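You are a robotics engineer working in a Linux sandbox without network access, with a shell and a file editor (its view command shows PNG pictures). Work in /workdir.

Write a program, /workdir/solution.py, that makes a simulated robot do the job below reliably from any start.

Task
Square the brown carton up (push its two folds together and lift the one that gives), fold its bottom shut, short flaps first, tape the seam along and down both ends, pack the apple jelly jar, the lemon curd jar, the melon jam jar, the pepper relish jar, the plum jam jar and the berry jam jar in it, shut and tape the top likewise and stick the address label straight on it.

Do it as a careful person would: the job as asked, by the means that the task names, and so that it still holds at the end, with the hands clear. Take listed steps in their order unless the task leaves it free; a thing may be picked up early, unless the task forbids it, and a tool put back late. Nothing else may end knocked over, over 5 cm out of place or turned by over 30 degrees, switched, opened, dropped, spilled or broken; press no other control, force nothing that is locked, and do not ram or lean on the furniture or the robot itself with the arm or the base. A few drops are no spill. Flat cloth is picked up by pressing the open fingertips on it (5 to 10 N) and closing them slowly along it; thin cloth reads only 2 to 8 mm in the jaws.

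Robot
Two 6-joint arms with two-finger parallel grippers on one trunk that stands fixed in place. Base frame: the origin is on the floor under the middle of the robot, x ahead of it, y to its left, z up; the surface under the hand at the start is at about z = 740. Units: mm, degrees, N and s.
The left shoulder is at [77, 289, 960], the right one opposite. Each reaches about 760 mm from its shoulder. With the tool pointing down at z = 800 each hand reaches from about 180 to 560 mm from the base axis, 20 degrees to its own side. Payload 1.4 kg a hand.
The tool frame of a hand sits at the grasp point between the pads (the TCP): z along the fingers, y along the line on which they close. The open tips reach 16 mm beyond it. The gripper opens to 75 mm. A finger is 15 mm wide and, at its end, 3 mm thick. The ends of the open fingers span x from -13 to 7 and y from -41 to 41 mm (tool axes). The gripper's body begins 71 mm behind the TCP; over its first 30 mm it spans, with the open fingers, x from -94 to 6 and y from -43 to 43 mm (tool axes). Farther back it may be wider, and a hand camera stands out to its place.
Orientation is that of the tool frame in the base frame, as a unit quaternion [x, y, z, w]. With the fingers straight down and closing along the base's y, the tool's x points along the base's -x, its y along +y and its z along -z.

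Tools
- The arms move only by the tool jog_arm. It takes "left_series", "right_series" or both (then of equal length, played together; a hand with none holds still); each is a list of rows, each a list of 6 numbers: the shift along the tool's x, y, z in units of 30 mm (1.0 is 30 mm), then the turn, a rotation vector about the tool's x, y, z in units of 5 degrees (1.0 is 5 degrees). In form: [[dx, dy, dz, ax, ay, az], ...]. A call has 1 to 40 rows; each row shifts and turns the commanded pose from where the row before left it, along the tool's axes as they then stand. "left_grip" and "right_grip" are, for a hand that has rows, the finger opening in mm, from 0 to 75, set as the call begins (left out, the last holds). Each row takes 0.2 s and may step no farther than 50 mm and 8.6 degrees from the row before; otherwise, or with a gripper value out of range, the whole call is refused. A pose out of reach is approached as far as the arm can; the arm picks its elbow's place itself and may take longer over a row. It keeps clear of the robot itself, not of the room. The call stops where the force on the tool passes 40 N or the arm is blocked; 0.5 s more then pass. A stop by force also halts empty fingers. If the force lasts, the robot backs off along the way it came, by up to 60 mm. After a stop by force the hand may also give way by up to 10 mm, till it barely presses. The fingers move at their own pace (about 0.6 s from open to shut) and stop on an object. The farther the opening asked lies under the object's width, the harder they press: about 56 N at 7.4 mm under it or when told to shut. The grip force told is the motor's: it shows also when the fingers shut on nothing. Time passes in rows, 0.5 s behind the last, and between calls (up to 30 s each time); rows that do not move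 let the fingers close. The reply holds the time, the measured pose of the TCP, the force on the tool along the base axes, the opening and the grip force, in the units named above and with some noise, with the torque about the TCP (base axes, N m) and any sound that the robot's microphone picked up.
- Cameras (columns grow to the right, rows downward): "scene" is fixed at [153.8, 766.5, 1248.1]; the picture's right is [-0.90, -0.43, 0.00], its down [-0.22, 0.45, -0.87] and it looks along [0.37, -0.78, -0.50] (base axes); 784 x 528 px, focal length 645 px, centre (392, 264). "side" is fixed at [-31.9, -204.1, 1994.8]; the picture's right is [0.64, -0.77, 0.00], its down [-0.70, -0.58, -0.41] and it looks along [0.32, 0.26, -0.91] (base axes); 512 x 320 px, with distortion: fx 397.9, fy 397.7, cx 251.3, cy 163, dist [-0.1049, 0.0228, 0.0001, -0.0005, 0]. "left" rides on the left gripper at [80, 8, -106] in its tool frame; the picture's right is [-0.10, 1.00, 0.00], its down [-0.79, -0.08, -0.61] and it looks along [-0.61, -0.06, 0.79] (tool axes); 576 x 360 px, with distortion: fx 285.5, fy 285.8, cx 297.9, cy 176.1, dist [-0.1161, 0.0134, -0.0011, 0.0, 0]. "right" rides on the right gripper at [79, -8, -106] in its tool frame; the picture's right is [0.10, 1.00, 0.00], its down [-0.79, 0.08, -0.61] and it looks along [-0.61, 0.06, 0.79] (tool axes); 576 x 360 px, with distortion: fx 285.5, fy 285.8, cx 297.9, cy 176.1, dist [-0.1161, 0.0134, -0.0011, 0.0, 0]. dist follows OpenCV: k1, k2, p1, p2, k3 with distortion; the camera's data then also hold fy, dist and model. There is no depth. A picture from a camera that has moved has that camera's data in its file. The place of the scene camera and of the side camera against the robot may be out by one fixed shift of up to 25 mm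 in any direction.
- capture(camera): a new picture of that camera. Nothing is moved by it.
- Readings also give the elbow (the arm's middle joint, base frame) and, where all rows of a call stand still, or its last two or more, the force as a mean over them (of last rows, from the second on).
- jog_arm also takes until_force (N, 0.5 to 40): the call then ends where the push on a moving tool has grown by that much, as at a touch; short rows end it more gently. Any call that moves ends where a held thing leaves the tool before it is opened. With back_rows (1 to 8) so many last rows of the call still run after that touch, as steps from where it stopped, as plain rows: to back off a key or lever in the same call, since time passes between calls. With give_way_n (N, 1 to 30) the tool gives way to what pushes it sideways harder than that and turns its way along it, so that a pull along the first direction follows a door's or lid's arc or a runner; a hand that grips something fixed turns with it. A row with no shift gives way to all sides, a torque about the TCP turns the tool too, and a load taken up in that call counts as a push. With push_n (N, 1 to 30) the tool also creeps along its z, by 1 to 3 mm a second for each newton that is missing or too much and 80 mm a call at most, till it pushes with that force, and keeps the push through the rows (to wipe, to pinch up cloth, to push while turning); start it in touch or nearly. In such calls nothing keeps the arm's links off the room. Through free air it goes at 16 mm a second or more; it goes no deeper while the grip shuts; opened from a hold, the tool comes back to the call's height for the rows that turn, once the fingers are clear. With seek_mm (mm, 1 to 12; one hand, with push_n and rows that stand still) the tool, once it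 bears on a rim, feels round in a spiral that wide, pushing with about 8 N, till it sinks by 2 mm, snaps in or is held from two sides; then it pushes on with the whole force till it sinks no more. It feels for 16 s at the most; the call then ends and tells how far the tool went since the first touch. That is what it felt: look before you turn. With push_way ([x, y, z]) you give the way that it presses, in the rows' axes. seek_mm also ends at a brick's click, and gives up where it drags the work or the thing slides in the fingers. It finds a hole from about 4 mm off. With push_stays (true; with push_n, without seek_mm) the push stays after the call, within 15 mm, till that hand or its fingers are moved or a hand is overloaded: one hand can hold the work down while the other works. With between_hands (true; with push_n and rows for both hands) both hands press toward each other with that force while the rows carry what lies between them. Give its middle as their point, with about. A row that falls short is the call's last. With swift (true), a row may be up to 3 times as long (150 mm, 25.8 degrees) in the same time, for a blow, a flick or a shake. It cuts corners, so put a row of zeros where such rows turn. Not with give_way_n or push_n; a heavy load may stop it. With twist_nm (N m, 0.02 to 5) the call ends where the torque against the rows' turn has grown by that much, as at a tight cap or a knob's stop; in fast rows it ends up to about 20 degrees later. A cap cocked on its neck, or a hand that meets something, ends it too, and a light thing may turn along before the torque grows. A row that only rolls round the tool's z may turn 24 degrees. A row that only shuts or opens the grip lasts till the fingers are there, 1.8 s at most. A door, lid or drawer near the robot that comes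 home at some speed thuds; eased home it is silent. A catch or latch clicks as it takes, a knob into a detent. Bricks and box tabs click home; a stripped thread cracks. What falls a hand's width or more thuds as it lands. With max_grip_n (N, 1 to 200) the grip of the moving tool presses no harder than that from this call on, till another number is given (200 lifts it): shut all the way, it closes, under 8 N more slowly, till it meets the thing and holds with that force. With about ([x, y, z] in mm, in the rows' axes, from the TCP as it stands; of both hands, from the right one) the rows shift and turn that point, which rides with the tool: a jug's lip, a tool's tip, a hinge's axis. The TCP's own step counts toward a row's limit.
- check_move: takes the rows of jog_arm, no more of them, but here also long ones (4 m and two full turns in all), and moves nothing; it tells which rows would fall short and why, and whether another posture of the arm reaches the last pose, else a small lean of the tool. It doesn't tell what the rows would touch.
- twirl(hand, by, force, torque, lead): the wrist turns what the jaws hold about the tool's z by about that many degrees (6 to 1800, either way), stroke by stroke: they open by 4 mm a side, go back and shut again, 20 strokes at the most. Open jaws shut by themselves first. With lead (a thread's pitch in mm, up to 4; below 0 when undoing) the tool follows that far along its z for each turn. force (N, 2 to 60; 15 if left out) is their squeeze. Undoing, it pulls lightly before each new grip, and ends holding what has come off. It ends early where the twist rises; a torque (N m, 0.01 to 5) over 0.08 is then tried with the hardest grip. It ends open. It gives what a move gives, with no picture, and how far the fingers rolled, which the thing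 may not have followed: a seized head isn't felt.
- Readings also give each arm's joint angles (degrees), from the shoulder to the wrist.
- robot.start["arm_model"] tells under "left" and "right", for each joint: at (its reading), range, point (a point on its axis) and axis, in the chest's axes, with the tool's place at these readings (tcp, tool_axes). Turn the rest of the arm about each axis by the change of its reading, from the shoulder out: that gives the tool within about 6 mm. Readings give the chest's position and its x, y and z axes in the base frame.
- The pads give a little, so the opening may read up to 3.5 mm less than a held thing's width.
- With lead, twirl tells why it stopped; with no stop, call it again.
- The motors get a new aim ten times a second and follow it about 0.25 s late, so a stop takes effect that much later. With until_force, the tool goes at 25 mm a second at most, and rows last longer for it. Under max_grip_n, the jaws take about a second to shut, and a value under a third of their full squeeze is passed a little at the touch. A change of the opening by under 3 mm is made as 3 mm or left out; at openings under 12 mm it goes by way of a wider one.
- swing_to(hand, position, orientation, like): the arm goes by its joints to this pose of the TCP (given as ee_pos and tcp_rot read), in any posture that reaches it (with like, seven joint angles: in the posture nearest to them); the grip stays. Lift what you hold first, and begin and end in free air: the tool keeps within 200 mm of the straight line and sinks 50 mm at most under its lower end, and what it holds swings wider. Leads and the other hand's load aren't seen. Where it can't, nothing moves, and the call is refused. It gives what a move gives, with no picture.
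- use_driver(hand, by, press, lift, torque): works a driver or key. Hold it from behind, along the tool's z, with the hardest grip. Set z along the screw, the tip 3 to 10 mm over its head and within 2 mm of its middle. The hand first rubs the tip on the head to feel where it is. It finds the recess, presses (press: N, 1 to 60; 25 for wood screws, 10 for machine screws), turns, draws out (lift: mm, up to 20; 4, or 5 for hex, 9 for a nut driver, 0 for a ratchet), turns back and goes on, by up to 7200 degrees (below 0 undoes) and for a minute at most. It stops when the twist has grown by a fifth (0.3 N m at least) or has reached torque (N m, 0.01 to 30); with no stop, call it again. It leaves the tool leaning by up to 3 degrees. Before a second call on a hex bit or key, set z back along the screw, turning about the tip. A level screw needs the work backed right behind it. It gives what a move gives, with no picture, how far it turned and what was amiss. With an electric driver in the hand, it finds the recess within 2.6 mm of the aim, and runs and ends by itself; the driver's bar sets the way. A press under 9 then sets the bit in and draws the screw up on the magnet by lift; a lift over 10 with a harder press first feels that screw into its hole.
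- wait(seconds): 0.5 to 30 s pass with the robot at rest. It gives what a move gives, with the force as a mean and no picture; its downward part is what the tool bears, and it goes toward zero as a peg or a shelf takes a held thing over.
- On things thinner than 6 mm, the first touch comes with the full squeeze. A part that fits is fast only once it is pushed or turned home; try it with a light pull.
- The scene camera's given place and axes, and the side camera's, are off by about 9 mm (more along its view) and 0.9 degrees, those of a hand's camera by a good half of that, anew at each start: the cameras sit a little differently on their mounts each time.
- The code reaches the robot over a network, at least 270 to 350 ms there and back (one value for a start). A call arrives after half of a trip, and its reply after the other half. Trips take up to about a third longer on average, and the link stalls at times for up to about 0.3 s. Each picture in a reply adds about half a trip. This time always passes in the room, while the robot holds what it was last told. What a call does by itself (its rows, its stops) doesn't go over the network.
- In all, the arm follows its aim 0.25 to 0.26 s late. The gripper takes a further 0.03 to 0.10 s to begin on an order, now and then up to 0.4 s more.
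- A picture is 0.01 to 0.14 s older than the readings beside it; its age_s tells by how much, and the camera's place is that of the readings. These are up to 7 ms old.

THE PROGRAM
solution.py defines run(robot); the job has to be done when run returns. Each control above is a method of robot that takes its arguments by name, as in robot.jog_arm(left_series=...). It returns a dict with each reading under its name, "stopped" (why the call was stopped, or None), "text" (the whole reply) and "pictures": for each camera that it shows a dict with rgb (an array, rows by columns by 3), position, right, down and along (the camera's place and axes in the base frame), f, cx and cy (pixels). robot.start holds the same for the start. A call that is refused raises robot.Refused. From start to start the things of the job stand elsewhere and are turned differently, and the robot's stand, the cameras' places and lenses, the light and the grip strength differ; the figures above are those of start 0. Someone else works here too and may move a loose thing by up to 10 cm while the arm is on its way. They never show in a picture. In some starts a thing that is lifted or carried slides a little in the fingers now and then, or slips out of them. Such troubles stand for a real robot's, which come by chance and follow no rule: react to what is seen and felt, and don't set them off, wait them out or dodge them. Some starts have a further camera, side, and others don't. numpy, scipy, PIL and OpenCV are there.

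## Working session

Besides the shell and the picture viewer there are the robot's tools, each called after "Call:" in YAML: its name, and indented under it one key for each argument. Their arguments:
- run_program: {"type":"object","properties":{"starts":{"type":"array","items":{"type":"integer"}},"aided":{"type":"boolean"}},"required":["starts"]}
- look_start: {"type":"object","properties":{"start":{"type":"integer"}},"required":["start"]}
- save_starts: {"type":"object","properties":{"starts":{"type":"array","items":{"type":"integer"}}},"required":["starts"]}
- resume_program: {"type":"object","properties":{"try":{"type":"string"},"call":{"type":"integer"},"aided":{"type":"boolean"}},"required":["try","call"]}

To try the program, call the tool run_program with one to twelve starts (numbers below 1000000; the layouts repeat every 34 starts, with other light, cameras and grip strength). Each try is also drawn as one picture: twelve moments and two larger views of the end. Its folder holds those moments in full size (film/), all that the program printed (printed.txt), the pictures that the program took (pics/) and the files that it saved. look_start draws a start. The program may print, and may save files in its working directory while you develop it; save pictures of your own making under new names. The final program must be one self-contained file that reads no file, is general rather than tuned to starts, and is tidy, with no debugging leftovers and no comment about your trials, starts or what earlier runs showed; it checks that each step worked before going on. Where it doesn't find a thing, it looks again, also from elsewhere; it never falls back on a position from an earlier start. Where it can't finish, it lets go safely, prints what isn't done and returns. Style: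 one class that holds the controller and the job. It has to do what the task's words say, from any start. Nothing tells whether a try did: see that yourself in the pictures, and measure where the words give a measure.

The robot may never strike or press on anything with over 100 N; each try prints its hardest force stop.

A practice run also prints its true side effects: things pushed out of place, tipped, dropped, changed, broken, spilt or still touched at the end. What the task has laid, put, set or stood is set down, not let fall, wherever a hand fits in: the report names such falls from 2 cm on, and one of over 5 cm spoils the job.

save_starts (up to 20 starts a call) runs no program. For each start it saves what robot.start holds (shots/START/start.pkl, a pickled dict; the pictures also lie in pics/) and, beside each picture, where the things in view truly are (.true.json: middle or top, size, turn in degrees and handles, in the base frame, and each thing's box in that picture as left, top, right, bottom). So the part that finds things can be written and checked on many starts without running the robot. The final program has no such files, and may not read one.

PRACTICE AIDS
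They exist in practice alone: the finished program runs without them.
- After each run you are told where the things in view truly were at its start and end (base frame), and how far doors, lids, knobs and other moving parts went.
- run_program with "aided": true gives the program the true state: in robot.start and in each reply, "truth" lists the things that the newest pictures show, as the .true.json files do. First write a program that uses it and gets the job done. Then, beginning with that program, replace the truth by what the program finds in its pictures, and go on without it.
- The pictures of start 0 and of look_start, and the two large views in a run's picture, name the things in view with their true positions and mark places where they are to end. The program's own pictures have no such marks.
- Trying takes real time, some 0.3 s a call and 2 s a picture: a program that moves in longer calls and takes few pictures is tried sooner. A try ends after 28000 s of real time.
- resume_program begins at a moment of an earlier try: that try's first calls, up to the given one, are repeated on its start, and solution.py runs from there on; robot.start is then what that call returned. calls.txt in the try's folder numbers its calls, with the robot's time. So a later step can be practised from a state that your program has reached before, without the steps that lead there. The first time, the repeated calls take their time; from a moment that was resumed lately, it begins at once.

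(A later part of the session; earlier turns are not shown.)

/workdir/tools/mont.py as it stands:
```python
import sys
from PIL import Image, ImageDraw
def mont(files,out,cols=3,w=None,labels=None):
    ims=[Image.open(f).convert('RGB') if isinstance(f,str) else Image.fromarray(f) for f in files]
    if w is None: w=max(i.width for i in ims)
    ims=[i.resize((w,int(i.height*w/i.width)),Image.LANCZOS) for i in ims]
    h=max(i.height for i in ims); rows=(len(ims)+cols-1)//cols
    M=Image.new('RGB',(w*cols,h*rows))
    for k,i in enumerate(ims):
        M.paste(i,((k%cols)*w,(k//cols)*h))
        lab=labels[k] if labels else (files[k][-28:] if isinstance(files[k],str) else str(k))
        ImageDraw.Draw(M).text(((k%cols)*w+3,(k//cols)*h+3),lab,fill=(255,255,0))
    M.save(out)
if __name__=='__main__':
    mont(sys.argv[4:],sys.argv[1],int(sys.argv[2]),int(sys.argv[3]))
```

View /workdir/tmp/m.png

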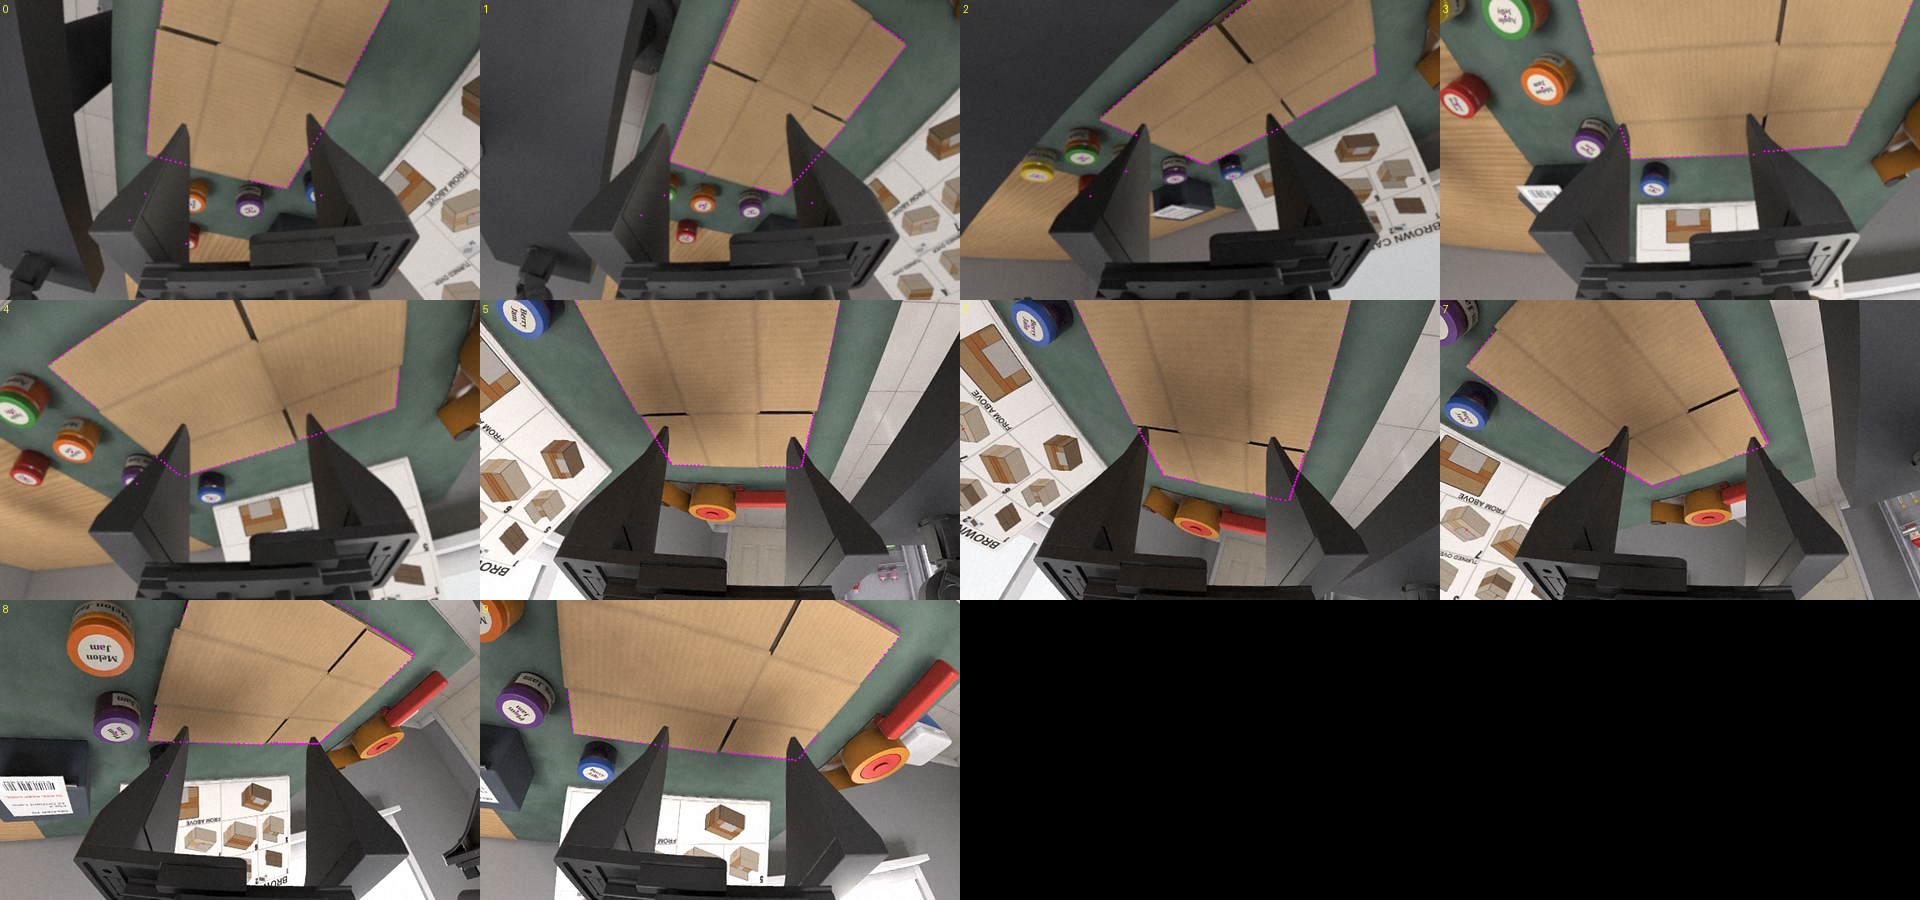

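```bash
cd /workdir; ls; cat lib.py; cat solution.py
```

```text
__pycache__
lib.py
pics
runs
shots
solution.py
start0
tmp
tools
vis.py
import numpy as np, time, json, pickle
from scipy.spatial.transform import Rotation as Rot
np.set_printoptions(precision=1,suppress=True,linewidth=200)
def unit(v):
    v=np.array(v,float); return v/np.linalg.norm(v)
def frame(z, y=None, x=None):
    z=unit(z)
    if y is None: y=np.cross(z,x)
    y=np.array(y,float); y=unit(y-z*(y@z))
    return np.column_stack([np.cross(y,z),y,z])
def rot(axis,deg): return Rot.from_rotvec(unit(axis)*np.radians(deg)).as_matrix()
def rx(d):
    c,s=np.cos(np.radians(d)),np.sin(np.radians(d)); return np.array([[1,0,0],[0,c,-s],[0,s,c]])
def ry(d):
    c,s=np.cos(np.radians(d)),np.sin(np.radians(d)); return np.array([[c,0,s],[0,1,0],[-s,0,c]])
def rz(d):
    c,s=np.cos(np.radians(d)),np.sin(np.radians(d)); return np.array([[c,-s,0],[s,c,0],[0,0,1]])
DOWN=np.diag([-1.,1,-1])
SIDE={'left':1,'right':-1}
R0=np.array([[0,0,1.],[0,1,0],[-1,0,0]])
LO=np.array([-148,-88,2,-88,2,-118.]); HI=np.array([173,118,175,88,178,118.])
FORE=np.hypot(245,60); FA=np.degrees(np.arctan2(60,245))
def fk(h,q,all=False):
    s=SIDE[h]; b=np.array([60,300*s,960.])
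    R1=rz(-s*q[0]); p2=b+R1@[20,0,0]
    R2=R1@ry(q[1]); p3=p2+R2@[0,0,264]
    R3=R2@ry(q[2]-90); p4=p3+R3@[245,0,60]
    R4=R3@ry(q[3]); w=p4+R4@[74,0,0]
    R5=R4@rz(s*(q[4]-90)); R6=R5@rx(-s*q[5])@R0
    p=w+R6@[44,0,166.3]
    if all: return p,R6,[p2,p3,p4,w],[R1,R2,R3,R4,R5]
    return p,R6
def ik(h,p,R):
    """joint angles and margin (deg) to the nearest limit; margin<0 when out of reach"""
    s=SIDE[h]; w=np.array(p,float)-R@[44,0,166.3]-[60,300*s,960]
    a=np.degrees(np.arctan2(w[1],w[0])); R1=rz(a); z=R1.T@R[:,2]
    yaw=np.degrees(np.arcsin(np.clip(z[1],-1,1))); ph=np.degrees(np.arctan2(-z[2],z[0]))
    if ph<-120: ph+=360
    r=np.hypot(w[0],w[1])-20-74*np.cos(np.radians(ph)); zz=w[2]+74*np.sin(np.radians(ph))
    d=np.hypot(r,zz); short=d-(264+FORE)
    d=np.clip(d,20,264+FORE-1e-6)
    q2=np.degrees(np.arctan2(r,zz)-np.arccos(np.clip((264**2+d*d-FORE**2)/(2*264*d),-1,1)))
    el=180-np.degrees(np.arccos(np.clip((264**2+FORE**2-d*d)/(2*264*FORE),-1,1)))
    q3=el+FA
    q4=ph-q2-(q3-90)
    M=(R1@ry(ph)@rz(yaw)).T@R@R0.T
    q6=-s*np.degrees(np.arctan2(M[2,1],M[1,1]))
    q=np.array([-s*a,q2,q3,q4,90+s*yaw,q6])
    m=min((q-LO).min(),(HI-q).min(),(el-10)/2 if short<0 else -5-short)
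    return q,m
def Rq(q): return Rot.from_quat(q).as_matrix()
def rv(R): return np.degrees(Rot.from_matrix(R).as_rotvec())

LOG=None
def log(*a):
    global LOG
    if LOG is None: LOG=open('log.txt','w')
    print(*a,file=LOG,flush=True)
def interp(a,b,step=25,turn=6):
    (p0,A),(p1,B)=a,b
    w=Rot.from_matrix(A.T@B).as_rotvec()
    n=max(1,int(np.ceil(max(np.linalg.norm(p1-p0)/step,np.degrees(np.linalg.norm(w))/turn))))
    return [(p0+(p1-p0)*k/n,A@Rot.from_rotvec(w*k/n).as_matrix()) for k in range(1,n+1)]
def rows_of(a,path):
    out=[]
    for b in path:
        out.append([float(v) for v in np.r_[a[1].T@(b[0]-a[0])/30,rv(a[1].T@b[1])/5]]); a=b
    return out
class Dev:
    def __init__(s,robot):
        s.robot=robot; s.r=robot.start
        if 'left_ee_pos' not in s.r: s.r=robot.wait(seconds=0.5)
        s.cmd={h:s.pose(h) for h in SIDE}
    def pose(s,h): return np.array(s.r[h+'_ee_pos']),Rq(s.r[h+'_tcp_rot'])
    def q(s,h): return np.delete(s.r[h+'_joint angles'],2)
    def F(s,h): return np.array(s.r[h+'_ft_force'])
    def show(s,tag,hs=SIDE):
        for h in hs:
            p,R=s.pose(h)
            log(f"{tag} t={s.r['clock']} {h} p={p} d={p-s.cmd[h][0]} dR={rv(R@s.cmd[h][1].T)} F={s.F(h)} op={s.r[h+'_opening']} g={s.r[h+'_grasp_force']} q={s.q(h).round()}")
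        ex=[l for l in s.r['text'].split('\n') if not any(l.startswith(k) for k in ('clock','left_','right_','chest','left joints','right joints'))]
        if ex or s.r['stopped']: log('   !!',s.r['stopped'],ex)
    def play(s,paths,grip={},tag='',**kw):
        n=max(len(p) for p in paths.values())
        paths={h:list(p)+[p[-1] if len(p) else s.cmd[h]]*(n-len(p)) for h,p in paths.items()}
        for i in range(0,n,40):
            a=dict(kw)
            for h,p in paths.items():
                a[h+'_series']=rows_of(s.cmd[h],p[i:i+40])
                if h in grip: a[h+'_grip']=float(grip[h])
            s.r=s.robot.jog_arm(**a)
            for h,p in paths.items(): s.cmd[h]=p[i:i+40][-1]
            s.show(tag,paths)
            if s.r['stopped'] or 'out of reach' in s.r['text']:
                for h in paths: s.cmd[h]=s.pose(h)
                return False
        return True
    def line(s,h,*ws,step=30,turn=8):
        a=s.cmd[h]; out=[]
        for w in ws:
            b=(np.array(w[0],float),a[1] if w[1] is None else w[1])
            out+=interp(a,b,step,turn); a=b
        return out
    def jline(s,h,p,R,step=35,turn=8):
        q0=ik(h,*s.cmd[h])[0]; q1,m=ik(h,np.array(p,float),R)
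        if m<0: log('UNREACH',h,p,q1,m)
        n=1
        while True:
            P=[fk(h,q0+(q1-q0)*k/n) for k in range(1,n+1)]
            r=np.array(rows_of(s.cmd[h],P))
            if np.linalg.norm(r[:,:3],axis=1).max()*30<step and np.linalg.norm(r[:,3:],axis=1).max()*5<turn or n>200: return P
            n+=1
    def go(s,h,p,R=None,grip=None,step=30,turn=8,tag='go',**kw):
        return s.play({h:s.line(h,(p,R),step=step,turn=turn)},{} if grip is None else {h:grip},tag,**kw)
    def jgo(s,h,p,R,grip=None,tag='jgo',**kw):
        return s.play({h:s.jline(h,p,R)},{} if grip is None else {h:grip},tag,**kw)
    def grip(s,h,w,n=2,**kw): return s.play({h:[s.cmd[h]]*n},{h:w},'grip',**kw)
    def cap(s,*cs):
        T={}
        for c in cs:
            r=s.robot.capture(camera=c); s.pic=r['pictures'][c]
            for t in r.get('truth',[]): T[t['name']]=t
        s.T=T
        return T
    def carton(s):
        T=s.T
        for k,t in sorted(T.items()):
            if 'carton' in k and 'leaflet' not in k:
                log('    ',k[13:] or 'root',t.get('centre',t.get('top')),*[f'{a}={t[a]}' for a in ('now','yaw','tilt','pivot','axis') if a in t])
    def brief(s,tag=''):
        T=s.T; o=[]
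        for k,t in sorted(T.items()):
            if 'carton' in k and 'leaflet' not in k:
                n=''.join(w[0] for w in k[13:].split())
                if 'now' in t: o.append(f"{n}={t['now']:.0f}")
                elif not n: o.append(f"root={t['centre']} yaw={t['yaw']} tilt={t['tilt']} sz={t['size']}")
                else: o.append(f"in={t['top']}")
        log('  T',tag,*o)
    def see(s,tag='',cams=('scene','side')):
        s.cap(*cams); s.brief(tag)

def jac(h,q):
    s=SIDE[h]; p,R,P,Rs=fk(h,q,True)
    ax=[np.array([0,0,-s*1.]),Rs[0][:,1],Rs[0][:,1],Rs[0][:,1],s*Rs[3][:,2],-s*Rs[4][:,0]]
    pt=[np.array([60,300*s,960.]),P[0],P[1],P[2],P[3],P[3]]
    return np.array([np.r_[np.cross(a,p-o)/1000,a] for a,o in zip(ax,pt)]).T
KP=np.array([80,80,80,10,10,10.])
def loaded(h,p,R,F,at=(0,0,0)):
    """command pose that makes the hand at (p,R) exert F at tool point `at`"""
    q=ik(h,np.array(p,float),R)[0]; F=np.array(F,float)
    return fk(h,q+np.degrees(jac(h,q).T@np.r_[F,np.cross(R@np.array(at)/1000,F)]/KP))
def exerted(h,cmd,pose,at=(0,0,0)):
    q=ik(h,*pose)[0]; tau=KP*np.radians(ik(h,*cmd)[0]-q); J=jac(h,q)
    Jv=J[:3]+np.cross(J[3:].T,pose[1]@np.array(at)/1000).T
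    w=1/np.array([.8,1.8,1.8,.2,.15,.1])
    return np.linalg.lstsq(Jv.T*w[:,None],tau*w,rcond=None)[0]
TIP=np.array([-3,0,16.])
def at(tip,R,off=TIP): return np.array(tip,float)-R@np.array(off,float)
def _tip(s,h,off=TIP): return s.pose(h)[0]+s.pose(h)[1]@np.array(off,float)
Dev.tip=_tip
def _both(s,goal,grip={},step=8,turn=3,tag='',**kw):
    n=max(len(interp(s.cmd[h],goal[h],step,turn)) for h in goal)
    P={}
    for h in goal:
        q0=ik(h,*s.cmd[h])[0]; q1,m=ik(h,*goal[h])
        if m<0: log('UNREACH',h,goal[h][0],q1,m)
        P[h]=[fk(h,q0+(q1-q0)*k/n) for k in range(1,n+1)]
    return s.play(P,grip,tag,**kw)
Dev.both=_both
def _show(s,tag,hs=SIDE):
    for h in hs:
        log(f"{tag} t={s.r['clock']} {h[0]} tip={s.tip(h)} Fm={exerted(h,s.cmd[h],s.pose(h),TIP)} F={s.F(h)} op={s.r[h+'_opening']}")
    ex=[l for l in s.r['text'].split('\n') if not any(l.startswith(k) for k in ('clock','left_','right_','chest','left joints','right joints'))]
    if ex or s.r['stopped']: log('   !!',s.r['stopped'],ex)
Dev.show=_show
import sys; sys.path.insert(0,'/workdir')
from lib import *
def run(robot):
    d=Dev(robot)
    R={'left':rx(-18)@DOWN,'right':rx(18)@DOWN}
    y={'left':350,'right':-37}
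    d.play({h:d.jline(h,at([385,y[h],820],R[h]),R[h]) for h in SIDE},{'left':0,'right':0})
    d.play({h:d.line(h,(at([382,y[h],730],R[h]),R[h]),step=10) for h in SIDE})
    z={h:d.tip(h)[2] for h in SIDE}
    d.both({h:loaded(h,at([380,y[h]-SIDE[h]*12,z[h]-2],R[h]),R[h],[0,-SIDE[h]*5,-1],TIP) for h in SIDE})
    y={h:d.tip(h)[1] for h in SIDE}
    for F,th in ((12,0),(25,0),(25,12),(18,20),(10,35),(7,50),(5,70),(5,90)):
        t=np.radians(th)
        d.both({'left':loaded('left',at([380,y['left']-0.35*F,z['left']-2],R['left']),R['left'],[0,-F,-3],TIP),
                'right':loaded('right',at([380,y['right']+0.35*F+150*(1-np.cos(t)),z['right']-2+148*np.sin(t)],R['right']),R['right'],[0,F,0],TIP)},step=6,turn=2)
        if th: d.see(th)
    d.go('right',d.cmd['right'][0]+[0,-100,0]); d.see('rel')
    robot.wait(seconds=10); d.see('rel10')
    d.go('right',d.cmd['right'][0]+[0,-40,60]); d.go('left',d.cmd['left'][0]+[0,20,150]);d.see('rel')
```

```bash
cd /workdir; cat vis.py; cat tools/cal1.py; cat tools/last.sh; ls runs
```

```text
import numpy as np, cv2
from scipy.spatial.transform import Rotation as Rot
from scipy import ndimage as ndi
from scipy.optimize import least_squares
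class Cam:
    def __init__(s,pic):
        s.rgb=np.asarray(pic['rgb']); s.p=np.array(pic['position'],float)
        s.R=Rot.from_matrix(np.column_stack([pic['right'],pic['down'],pic['along']])).as_matrix()
        s.f=np.array([pic['f'],pic.get('fy',pic['f'])]); s.c=np.array([pic['cx'],pic['cy']],float)
        s.k=np.array(pic.get('dist',np.zeros(5)),float)
    def moved(s,x):
        import copy; c=copy.copy(s); c.p=s.p+x[:3]; c.R=Rot.from_rotvec(np.radians(x[3:6])).as_matrix()@s.R; return c
    def proj(s,P):
        X=(np.asarray(P,float)-s.p)@s.R; z=np.maximum(X[...,2],1e-3); x=X[...,0]/z; y=X[...,1]/z
        r=np.minimum(x*x+y*y,3.0); k=s.k; g=1+k[0]*r+k[1]*r*r+k[4]*r**3
        return np.stack([x*g+2*k[2]*x*y+k[3]*(r+2*x*x),y*g+k[2]*(r+2*y*y)+2*k[3]*x*y],-1)*s.f+s.c
    def ray(s,uv):
        uv=np.asarray(uv,float); K=np.array([[s.f[0],0,s.c[0]],[0,s.f[1],s.c[1]],[0,0,1]])
        n=cv2.undistortPointsIter(uv.reshape(-1,1,2),K,s.k,None,None,(3,30,1e-6)).reshape(uv.shape)
        return np.concatenate([n,np.ones(n.shape[:-1]+(1,))],-1)@s.R.T
    def onplane(s,uv,z):
        d=s.ray(uv); return s.p+d*((z-s.p[2])/d[...,2])[...,None]
    def ortho(s,x0,x1,y0,y1,z,res=1.):
        X,Y=np.meshgrid(np.arange(x1,x0,-res),np.arange(y1,y0,-res),indexing='ij')
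        uv=s.proj(np.stack([X,Y,np.full_like(X,z,dtype=float)],-1)).astype(np.float32)
        return cv2.remap(s.rgb,uv[...,0],uv[...,1],cv2.INTER_CUBIC)
import sys; sys.path.insert(0,'/workdir')
from lib import *; from vis import *
from mont import mont
np.set_printoptions(precision=2)
JARS=np.array([[265,-85],[234,-181],[347,-85],[356,-225],[450,-66],[552,11]],float)
def model(g):
    a,b,c,e,w,m=g  # long flap end, short flap end, long corner, short corner, slot half width, slot centre
    def P(u,v): return [380+v,155-u,752.3 if u>-30 else 751.5-(-30-u)*0.033]
    S=[]
    for s in (1,-1):
        S+=[(P(175-5,s*a),P(-22,s*a),s),(P(-40,s*b),P(-172,s*b),s),(P(c,s*60),P(c,s*118),-s*-1*-1),(P(-e,s*60),P(-e,s*115),s)]
    pts=[];tan=[]
    for p,q,s in S:
        p=np.array(p);q=np.array(q); n=int(np.linalg.norm(q-p)//8) if 0 else (20 if abs(p[1]-q[1])>1 else 8)
        for t in np.linspace(0,1,n):
            x=p+(q-p)*t; o=np.array([np.sign(x[0]-380),0,0]) if abs(p[1]-q[1])>1 else np.array([0,np.sign(x[1]-155),0])
            pts.append(x); tan.append(o)
    return np.array(pts),np.array(tan,float)
def chroma(rgb):
    f=cv2.GaussianBlur(rgb.astype(np.float32),(0,0),0.7); return f
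def edges(c,P,N,rad):
    f=chroma(c.rgb); uv=c.proj(P); T=np.cross(N,[0,0,1]); t=c.proj(P+T)-uv; n=np.c_[t[:,1],-t[:,0]]; n/=np.linalg.norm(n,axis=1)[:,None]
    n*=np.sign(((c.proj(P+N)-uv)*n).sum(1))[:,None]
    s=np.arange(-rad-4,rad+4.01,0.5); X=(uv[:,None]+s[None,:,None]*n[:,None]).astype(np.float32)
    v=cv2.remap(f,X[...,0],X[...,1],cv2.INTER_LINEAR,borderValue=(np.nan,)*3)
    card=(v[...,0]-v[...,1])/(v.sum(-1)+20); g=v[...,0]
    d=(g[:,6:-10]-g[:,10:-6])*(card[:,:-16]>0.04)*(card[:,16:]<0.02)*((v[...,1]-v[...,0])[:,16:]>0)
    d=np.nan_to_num(d); k=d.argmax(1); i=np.arange(len(P)); k=np.clip(k,1,d.shape[1]-2)
    a,b,cc=d[i,k-1],d[i,k],d[i,k+1]; sub=np.clip(0.5*(a-cc)/np.minimum(a-2*b+cc,-1e-6),-.5,.5)
    return uv+(s[8:-8][k]+sub*.5)[:,None]*n,n,b>15
def lids(c):
    f=c.rgb.astype(np.float32); mx=f.max(2); mn=f.min(2); out=[]
    m=((mn/(mx+1)>0.62)&(mx>110)).astype(np.uint8); m=ndi.binary_fill_holes(m); L,n=ndi.label(m)
    for k,sl in enumerate(ndi.find_objects(L)):
        mm=(L==k+1).astype(np.uint8); A=mm.sum()
        if A<60 or A>5000: continue
        ct=max(cv2.findContours(mm,cv2.RETR_EXTERNAL,cv2.CHAIN_APPROX_NONE)[0],key=len)[:,0].astype(float)
        W=c.onplane(ct,783)[:,:2]; (x,y),(a,b),an=cv2.fitEllipse(W.astype(np.float32)); r=np.linalg.norm(W-[x,y],axis=1)
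        if 11<r.mean()<21 and r.std()<0.11*r.mean(): out.append(c.proj([x,y,783]))
    return np.array(out).reshape(-1,2)
G=np.array([126,122,177,177,3,-30.])
def solve(c0):
    x=np.zeros(6); P,N=model(G); D=lids(c0)
    for rad in (30,30,20,12,6,4,3):
        c=c0.moved(x); e,n,ok=edges(c,P,N,rad); J=np.c_[JARS,np.full(6,783.)]
        pr=[(k,D[np.linalg.norm(D-u,axis=1).argmin()]) for k,u in enumerate(c.proj(J)) if len(D) and np.linalg.norm(D-u,axis=1).min()<rad+4]
        def res(x):
            c=c0.moved(x); r=((c.proj(P[ok])-e[ok])*n[ok]).sum(1)
            return np.r_[r,np.ravel([c.proj(J[k])-u for k,u in pr])*1.5,x[:3]/30,x[3:]/10]
        o=least_squares(res,x,loss='cauchy',f_scale=max(rad/6,.6)); x=o.x
    return x,np.median(abs(o.fun[:ok.sum()])),ok.sum(),pr,(e[ok],n[ok],ok)
if __name__=='__main__':
  out=[]
  for s in (0,34,68):
    L=pickle.load(open(f'runs/005_start{s}/cal.pkl','rb')); ims=[]
    for e in L:
        c0=Cam(e['pic']); x,r,n,pr,ed=solve(c0); c=c0.moved(x)
        out.append(dict(s=s,h=e['h'],r=e['r'],cmd=e['cmd'],pic={k:(v if k!='rgb' else 0) for k,v in e['pic'].items()},x=x,pr=pr,ed=ed))
        if s==0: print(s,e['h'],x,round(r,2),n,len(pr))
        im=c.rgb.copy()
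        for u in c.proj(np.r_[model(G)[0],np.c_[JARS,np.full(6,783.)]]): cv2.circle(im,tuple(np.clip(u,-99,999).round().astype(int)),1,(255,0,255),-1)
        ims.append(im)
    if s==0: mont(ims[::3],'tmp/m.png',4,480)
  pickle.dump(out,open('tmp/cal.pkl','wb'))
#!/bin/bash
# usage: last.sh cam cols width [first n]
R=$(ls -dt /workdir/runs/* | head -1); echo $R
[ -n "$NOLOG" ] || cut -c1-${W:-210} $R/log.txt
[ -n "$1" ] && python3 /workdir/tools/mont.py /workdir/tmp/m.png $2 $3 $(ls $R/pics/*_$1.png | grep -v /000_ | tail -${4:-16})
003_start0
004_start0
005_start0
005_start34
005_start68
006_start0
007_start0
008_start0
009_start0
010_start0
```

View /workdir/start0/pics/000_scene.png

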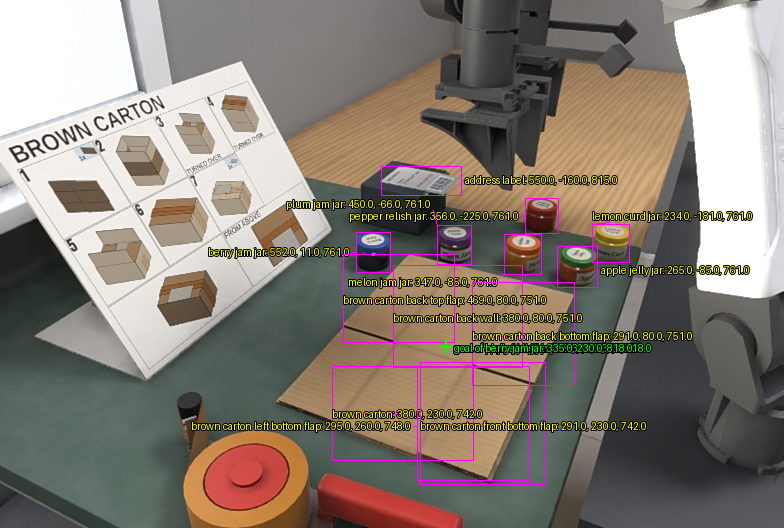

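```bash
cd /workdir; python3 - <<'E'
import json
T={}
for c in ('scene','side','left','right'):
    j=json.load(open(f'shots/0/pics/000_{c}.true.json'))
    L=j if isinstance(j,list) else j.get('things',j)
    for t in L: T[t['name']]=t
for k,t in T.items():
    t=dict(t); t.pop('box',None); 
    if 'jar' in k and 'apple' not in k: continue
    print(json.dumps(t))
E
ls runs/010_start0 runs/010_start0/film; cat runs/010_start0/calls.txt | cut -c1-150 | head -50; ls tmp
```

```text
{"name": "brown carton", "centre": [380.0, 230.0, 742.0], "size": [210.0, 101.0, 4.0], "yaw": -90.0, "tilt": 0, "foot_top_z": [740.0, 743.0]}
{"name": "apple jelly jar", "centre": [265.0, -85.0, 761.0], "size": [51.0, 51.0, 43.0], "yaw": -99.0, "tilt": 0, "foot_top_z": [740.0, 783.0]}
{"name": "brown carton inside", "top": [335.0, 230.0, 818.0], "size": [198.0, 138.0], "yaw": -90.0}
{"name": "address label", "centre": [550.0, -160.0, 815.0], "size": [76.0, 114.0, 0.0], "yaw": -90.0, "tilt": 0, "foot_top_z": [814.0, 816.0]}
{"name": "brown carton back bottom flap", "centre": [291.0, 80.0, 751.0], "handles": [[261.0, 46.0, 751.0]], "moves": "turns", "axis": [0.0, -1.0, 0.0], "pivot": [329.0, 80.0, 751.0], "now": 0.0, "shut_open": [90.0, 0.0]}
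{"name": "brown carton back wall", "centre": [380.0, 80.0, 751.0], "moves": "turns", "axis": [-1.0, 0.0, 0.0], "pivot": [380.0, -25.0, 749.0], "now": 178.0, "shut_open": [90.0, 0.0]}
{"name": "brown carton right bottom flap", "centre": [295.0, 50.0, 744.0], "handles": [[265.0, 74.0, 744.0]], "moves": "turns", "axis": [0.0, 1.0, -0.03], "pivot": [333.0, 50.0, 744.0], "now": -0.0, "shut_open": [90.0, 0.0]}
{"name": "brown carton right wall", "centre": [380.0, 50.0, 744.0], "moves": "turns", "axis": [-1.0, 0.0, 0.0], "pivot": [380.0, 125.0, 743.0], "now": 2.0, "shut_open": [90.0, 0.0]}
{"name": "brown carton front bottom flap", "centre": [291.0, 230.0, 742.0], "handles": [[261.0, 264.0, 742.0]], "moves": "turns", "axis": [0.0, 1.0, 0.0], "pivot": [329.0, 230.0, 742.0], "now": 0.0, "shut_open": [90.0, 0.0]}
{"name": "brown carton back top flap", "centre": [469.0, 80.0, 751.0], "handles": [[499.0, 80.0, 751.0]], "moves": "turns", "axis": [0.0, 1.0, 0.0], "pivot": [431.0, 80.0, 751.0], "now": 0.0, "shut_open": [90.0, 0.0]}
{"name": "brown carton left bottom flap", "centre": [295.0, 260.0, 748.0], "handles": [[265.0, 236.0, 749.0]], "moves": "turns", "axis": [0.0, -1.0, 0.03], "pivot": [333.0, 260.0, 748.0], "now": 0.0, "shut_open": [90.0, 0.0]}
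runs/010_start0:
calls.txt
film
film.png
log.txt
pics
printed.txt
solution.py

runs/010_start0/film:
00_0s.png
01_6s.png
02_14s.png
03_20s.png
04_23s.png
05_26s.png
06_30s.png
07_33s.png
08_36s.png
09_48s.png
10_53s.png
11_54s.png
1 2.9 s jog_arm
2 5.7 s jog_arm
3 7.8 s jog_arm
4 10.7 s jog_arm
5 14.3 s jog_arm
6 16.2 s jog_arm
7 16.6 s capture
8 17.1 s capture
9 19.4 s jog_arm
10 19.8 s capture
11 20.3 s capture
12 23.0 s jog_arm
13 23.4 s capture
14 24.0 s capture
15 25.9 s jog_arm
16 26.2 s capture
17 26.8 s capture
18 29.3 s jog_arm
19 29.6 s capture
20 30.2 s capture
21 33.1 s jog_arm
22 33.5 s capture
23 34.0 s capture
24 35.9 s jog_arm
25 36.3 s capture
26 36.8 s capture
27 47.9 s wait
28 48.3 s capture
29 48.8 s capture
30 50.5 s jog_arm
31 52.5 s jog_arm
32 52.9 s capture
33 53.5 s capture
cal.pkl
m.png
m2.png
```

View /workdir/shots/0/pics/000_side.png

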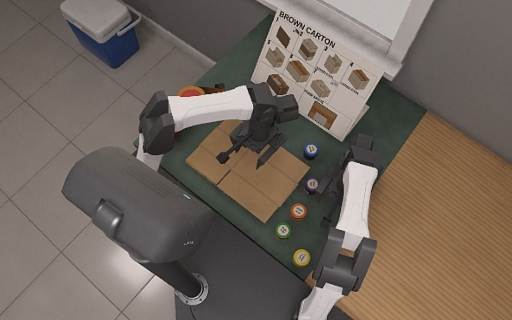

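```bash
cd /workdir; ls runs/003_start0/pics runs/004_start0/pics | tr '\n' ' '; cat runs/004_start0/solution.py; grep -h -i "gun\|tape" runs/00[34]_start0/pics/*.json runs/00[34]_start0/*.txt shots/*/pics/*.true.json 2>/dev/null | head -5 | cut -c1-600; python3 - <<'E'
import json,glob
seen=set()
for f in sorted(glob.glob('shots/*/pics/*.true.json')):
    j=json.load(open(f)); L=j if isinstance(j,list) else j.get('things',j)
    for t in L:
        if t['name'] not in seen:
            seen.add(t['name']); 
            if 'carton' not in t['name'] and 'jar' not in t['name']: print(f,t)
print(seen)
E
```

```text
runs/003_start0/pics: 000_left.json 000_left.png 000_right.json 000_right.png 000_scene.json 000_scene.png 000_side.json 000_side.png 002_left.json 002_left.png 003_scene.json 003_scene.png 005_left.json 005_left.png 006_scene.json 006_scene.png 007_side.json 007_side.png 009_left.json 009_left.png  runs/004_start0/pics: 000_left.json 000_left.png 000_right.json 000_right.png 000_scene.json 000_scene.png 000_side.json 000_side.png 007_left.json 007_left.png 010_left.json 010_left.png 012_left.json 012_left.png 015_left.json 015_left.png 016_scene.json 016_scene.png 017_side.json 017_side.png 019_left.json 019_left.png 021_left.json 021_left.png 024_left.json 024_left.png 026_left.json 026_left.png 027_scene.json 027_scene.png import sys; sys.path.insert(0,'/workdir')
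from lib import *
def run(robot):
    d=Dev(robot)
    d.go('left',[400,300,950],DOWN)
    for i in range(3): d.play({'left':[d.cmd['left']]*2},tag='still')
    d.jgo('left',[540,170,960],ry(-35)@DOWN); print(d.cap('left').keys())
    d.jgo('left',[610,230,900],ry(-35)@DOWN); print(d.cap('left').keys())
    d.jgo('left',[610,120,900],ry(-35)@DOWN); print(d.cap('left').keys())
    d.jgo('left',[400,480,950],rz(20)@ry(20)@DOWN); T=d.cap('left','scene','side'); print([t for k,t in T.items() if 'carton' not in k and 'jar' not in k])
    d.jgo('left',[400,480,900],rz(0)@ry(0)@DOWN); T=d.cap('left'); print([t for k,t in T.items() if 'carton' not in k and 'jar' not in k])
    d.jgo('left',[470,480,850],rz(0)@ry(20)@DOWN); T=d.cap('left'); print([t for k,t in T.items() if 'carton' not in k and 'jar' not in k])
    d.jgo('left',[480,400,830],rz(70)@ry(0)@DOWN); T=d.cap('left'); print([t for k,t in T.items() if 'carton' not in k and 'jar' not in k])
    d.jgo('left',[500,400,830],rz(80)@ry(-25)@DOWN); T=d.cap('left','scene'); print([t for k,t in T.items() if 'carton' not in k and 'jar' not in k])
[{'name': 'address label', 'centre': [550.0, -160.0, 815.0], 'size': [76.0, 114.0, 0.0], 'yaw': -90.0, 'tilt': 0, 'foot_top_z': [814.0, 816.0]}, {'name': 'red tape gun', 'centre': [404.0, 452.0, 769.0], 'size': [307.0, 125.0, 58.0], 'yaw': 5.0, 'tilt': 0, 'foot_top_z': [740.0, 798.0], 'handles': [[312.0, 427.0, 769.0]]}, {'name': 'label feeder', 'centre': [576.0, -160.0, 777.0], 'size': [120.0, 118.0, 75.0], 'yaw': -90.0, 'tilt': 0, 'foot_top_z': [740.0, 815.0]}]
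[{'name': 'address label', 'centre': [550.0, -160.0, 815.0], 'size': [76.0, 114.0, 0.0], 'yaw': -90.0, 'tilt': 0, 'foot_top_z': [814.0, 816.0]}, {'name': 'red tape gun', 'centre': [404.0, 452.0, 769.0], 'size': [307.0, 125.0, 58.0], 'yaw': 5.0, 'tilt': 0, 'foot_top_z': [740.0, 798.0], 'handles': [[312.0, 427.0, 769.0]]}, {'name': 'label feeder', 'centre': [576.0, -160.0, 777.0], 'size': [120.0, 118.0, 75.0], 'yaw': -90.0, 'tilt': 0, 'foot_top_z': [740.0, 815.0]}]
[{'name': 'address label', 'centre': [550.0, -160.0, 815.0], 'size': [76.0, 114.0, 0.0], 'yaw': -90.0, 'tilt': 0, 'foot_top_z': [814.0, 816.0]}, {'name': 'red tape gun', 'centre': [404.0, 452.0, 769.0], 'size': [307.0, 125.0, 58.0], 'yaw': 5.0, 'tilt': 0, 'foot_top_z': [740.0, 798.0], 'handles': [[312.0, 427.0, 769.0]]}, {'name': 'label feeder', 'centre': [576.0, -160.0, 777.0], 'size': [120.0, 118.0, 75.0], 'yaw': -90.0, 'tilt': 0, 'foot_top_z': [740.0, 815.0]}]
[{'name': 'address label', 'centre': [550.0, -160.0, 815.0], 'size': [76.0, 114.0, 0.0], 'yaw': -90.0, 'tilt': 0, 'foot_top_z': [814.0, 816.0]}, {'name': 'red tape gun', 'centre': [404.0, 452.0, 769.0], 'size': [307.0, 125.0, 58.0], 'yaw': 5.0, 'tilt': 0, 'foot_top_z': [740.0, 798.0], 'handles': [[312.0, 427.0, 769.0]]}, {'name': 'label feeder', 'centre': [576.0, -160.0, 777.0], 'size': [120.0, 118.0, 75.0], 'yaw': -90.0, 'tilt': 0, 'foot_top_z': [740.0, 815.0]}]
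[{'name': 'address label', 'centre': [550.0, -160.0, 815.0], 'size': [76.0, 114.0, 0.0], 'yaw': -90.0, 'tilt': 0, 'foot_top_z': [814.0, 816.0]}, {'name': 'red tape gun', 'centre': [404.0, 452.0, 769.0], 'size': [307.0, 125.0, 58.0], 'yaw': 5.0, 'tilt': 0, 'foot_top_z': [740.0, 798.0], 'handles': [[312.0, 427.0, 769.0]]}, {'name': 'label feeder', 'centre': [576.0, -160.0, 777.0], 'size': [120.0, 118.0, 75.0], 'yaw': -90.0, 'tilt': 0, 'foot_top_z': [740.0, 815.0]}]
shots/0/pics/000_left.true.json {'name': 'address label', 'centre': [550.0, -160.0, 815.0], 'size': [76.0, 114.0, 0.0], 'yaw': -90.0, 'tilt': 0, 'foot_top_z': [814.0, 816.0], 'box': [109, 218, 155, 249]}
shots/32/pics/000_left.true.json {'name': 'label feeder', 'centre': [535.0, -244.0, 777.0], 'size': [120.0, 118.0, 75.0], 'yaw': -70.0, 'tilt': 0, 'foot_top_z': [740.0, 815.0], 'box': [77, 216, 162, 296]}
{'address label', 'berry jam jar', 'pepper relish jar', 'brown carton inside', 'plum jam jar', 'apple jelly jar', 'melon jam jar', 'brown carton right top flap', 'brown carton back wall', 'lemon curd jar', 'brown carton right wall', 'brown carton left bottom flap', 'brown carton right bottom flap', 'brown carton left wall', 'brown carton left top flap', 'brown carton back bottom flap', 'brown carton front bottom flap', 'brown carton', 'label feeder', 'brown carton front top flap', 'brown carton back top flap'}
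```

```bash
cd /workdir; python3 tools/mont.py tmp/m.png 2 760 runs/004_start0/pics/0{19,21,24,26}_left.png;  python3 tools/mont.py tmp/m2.png 2 760 runs/004_start0/pics/0{07,10}_left.png
```

```text
(no output)
```

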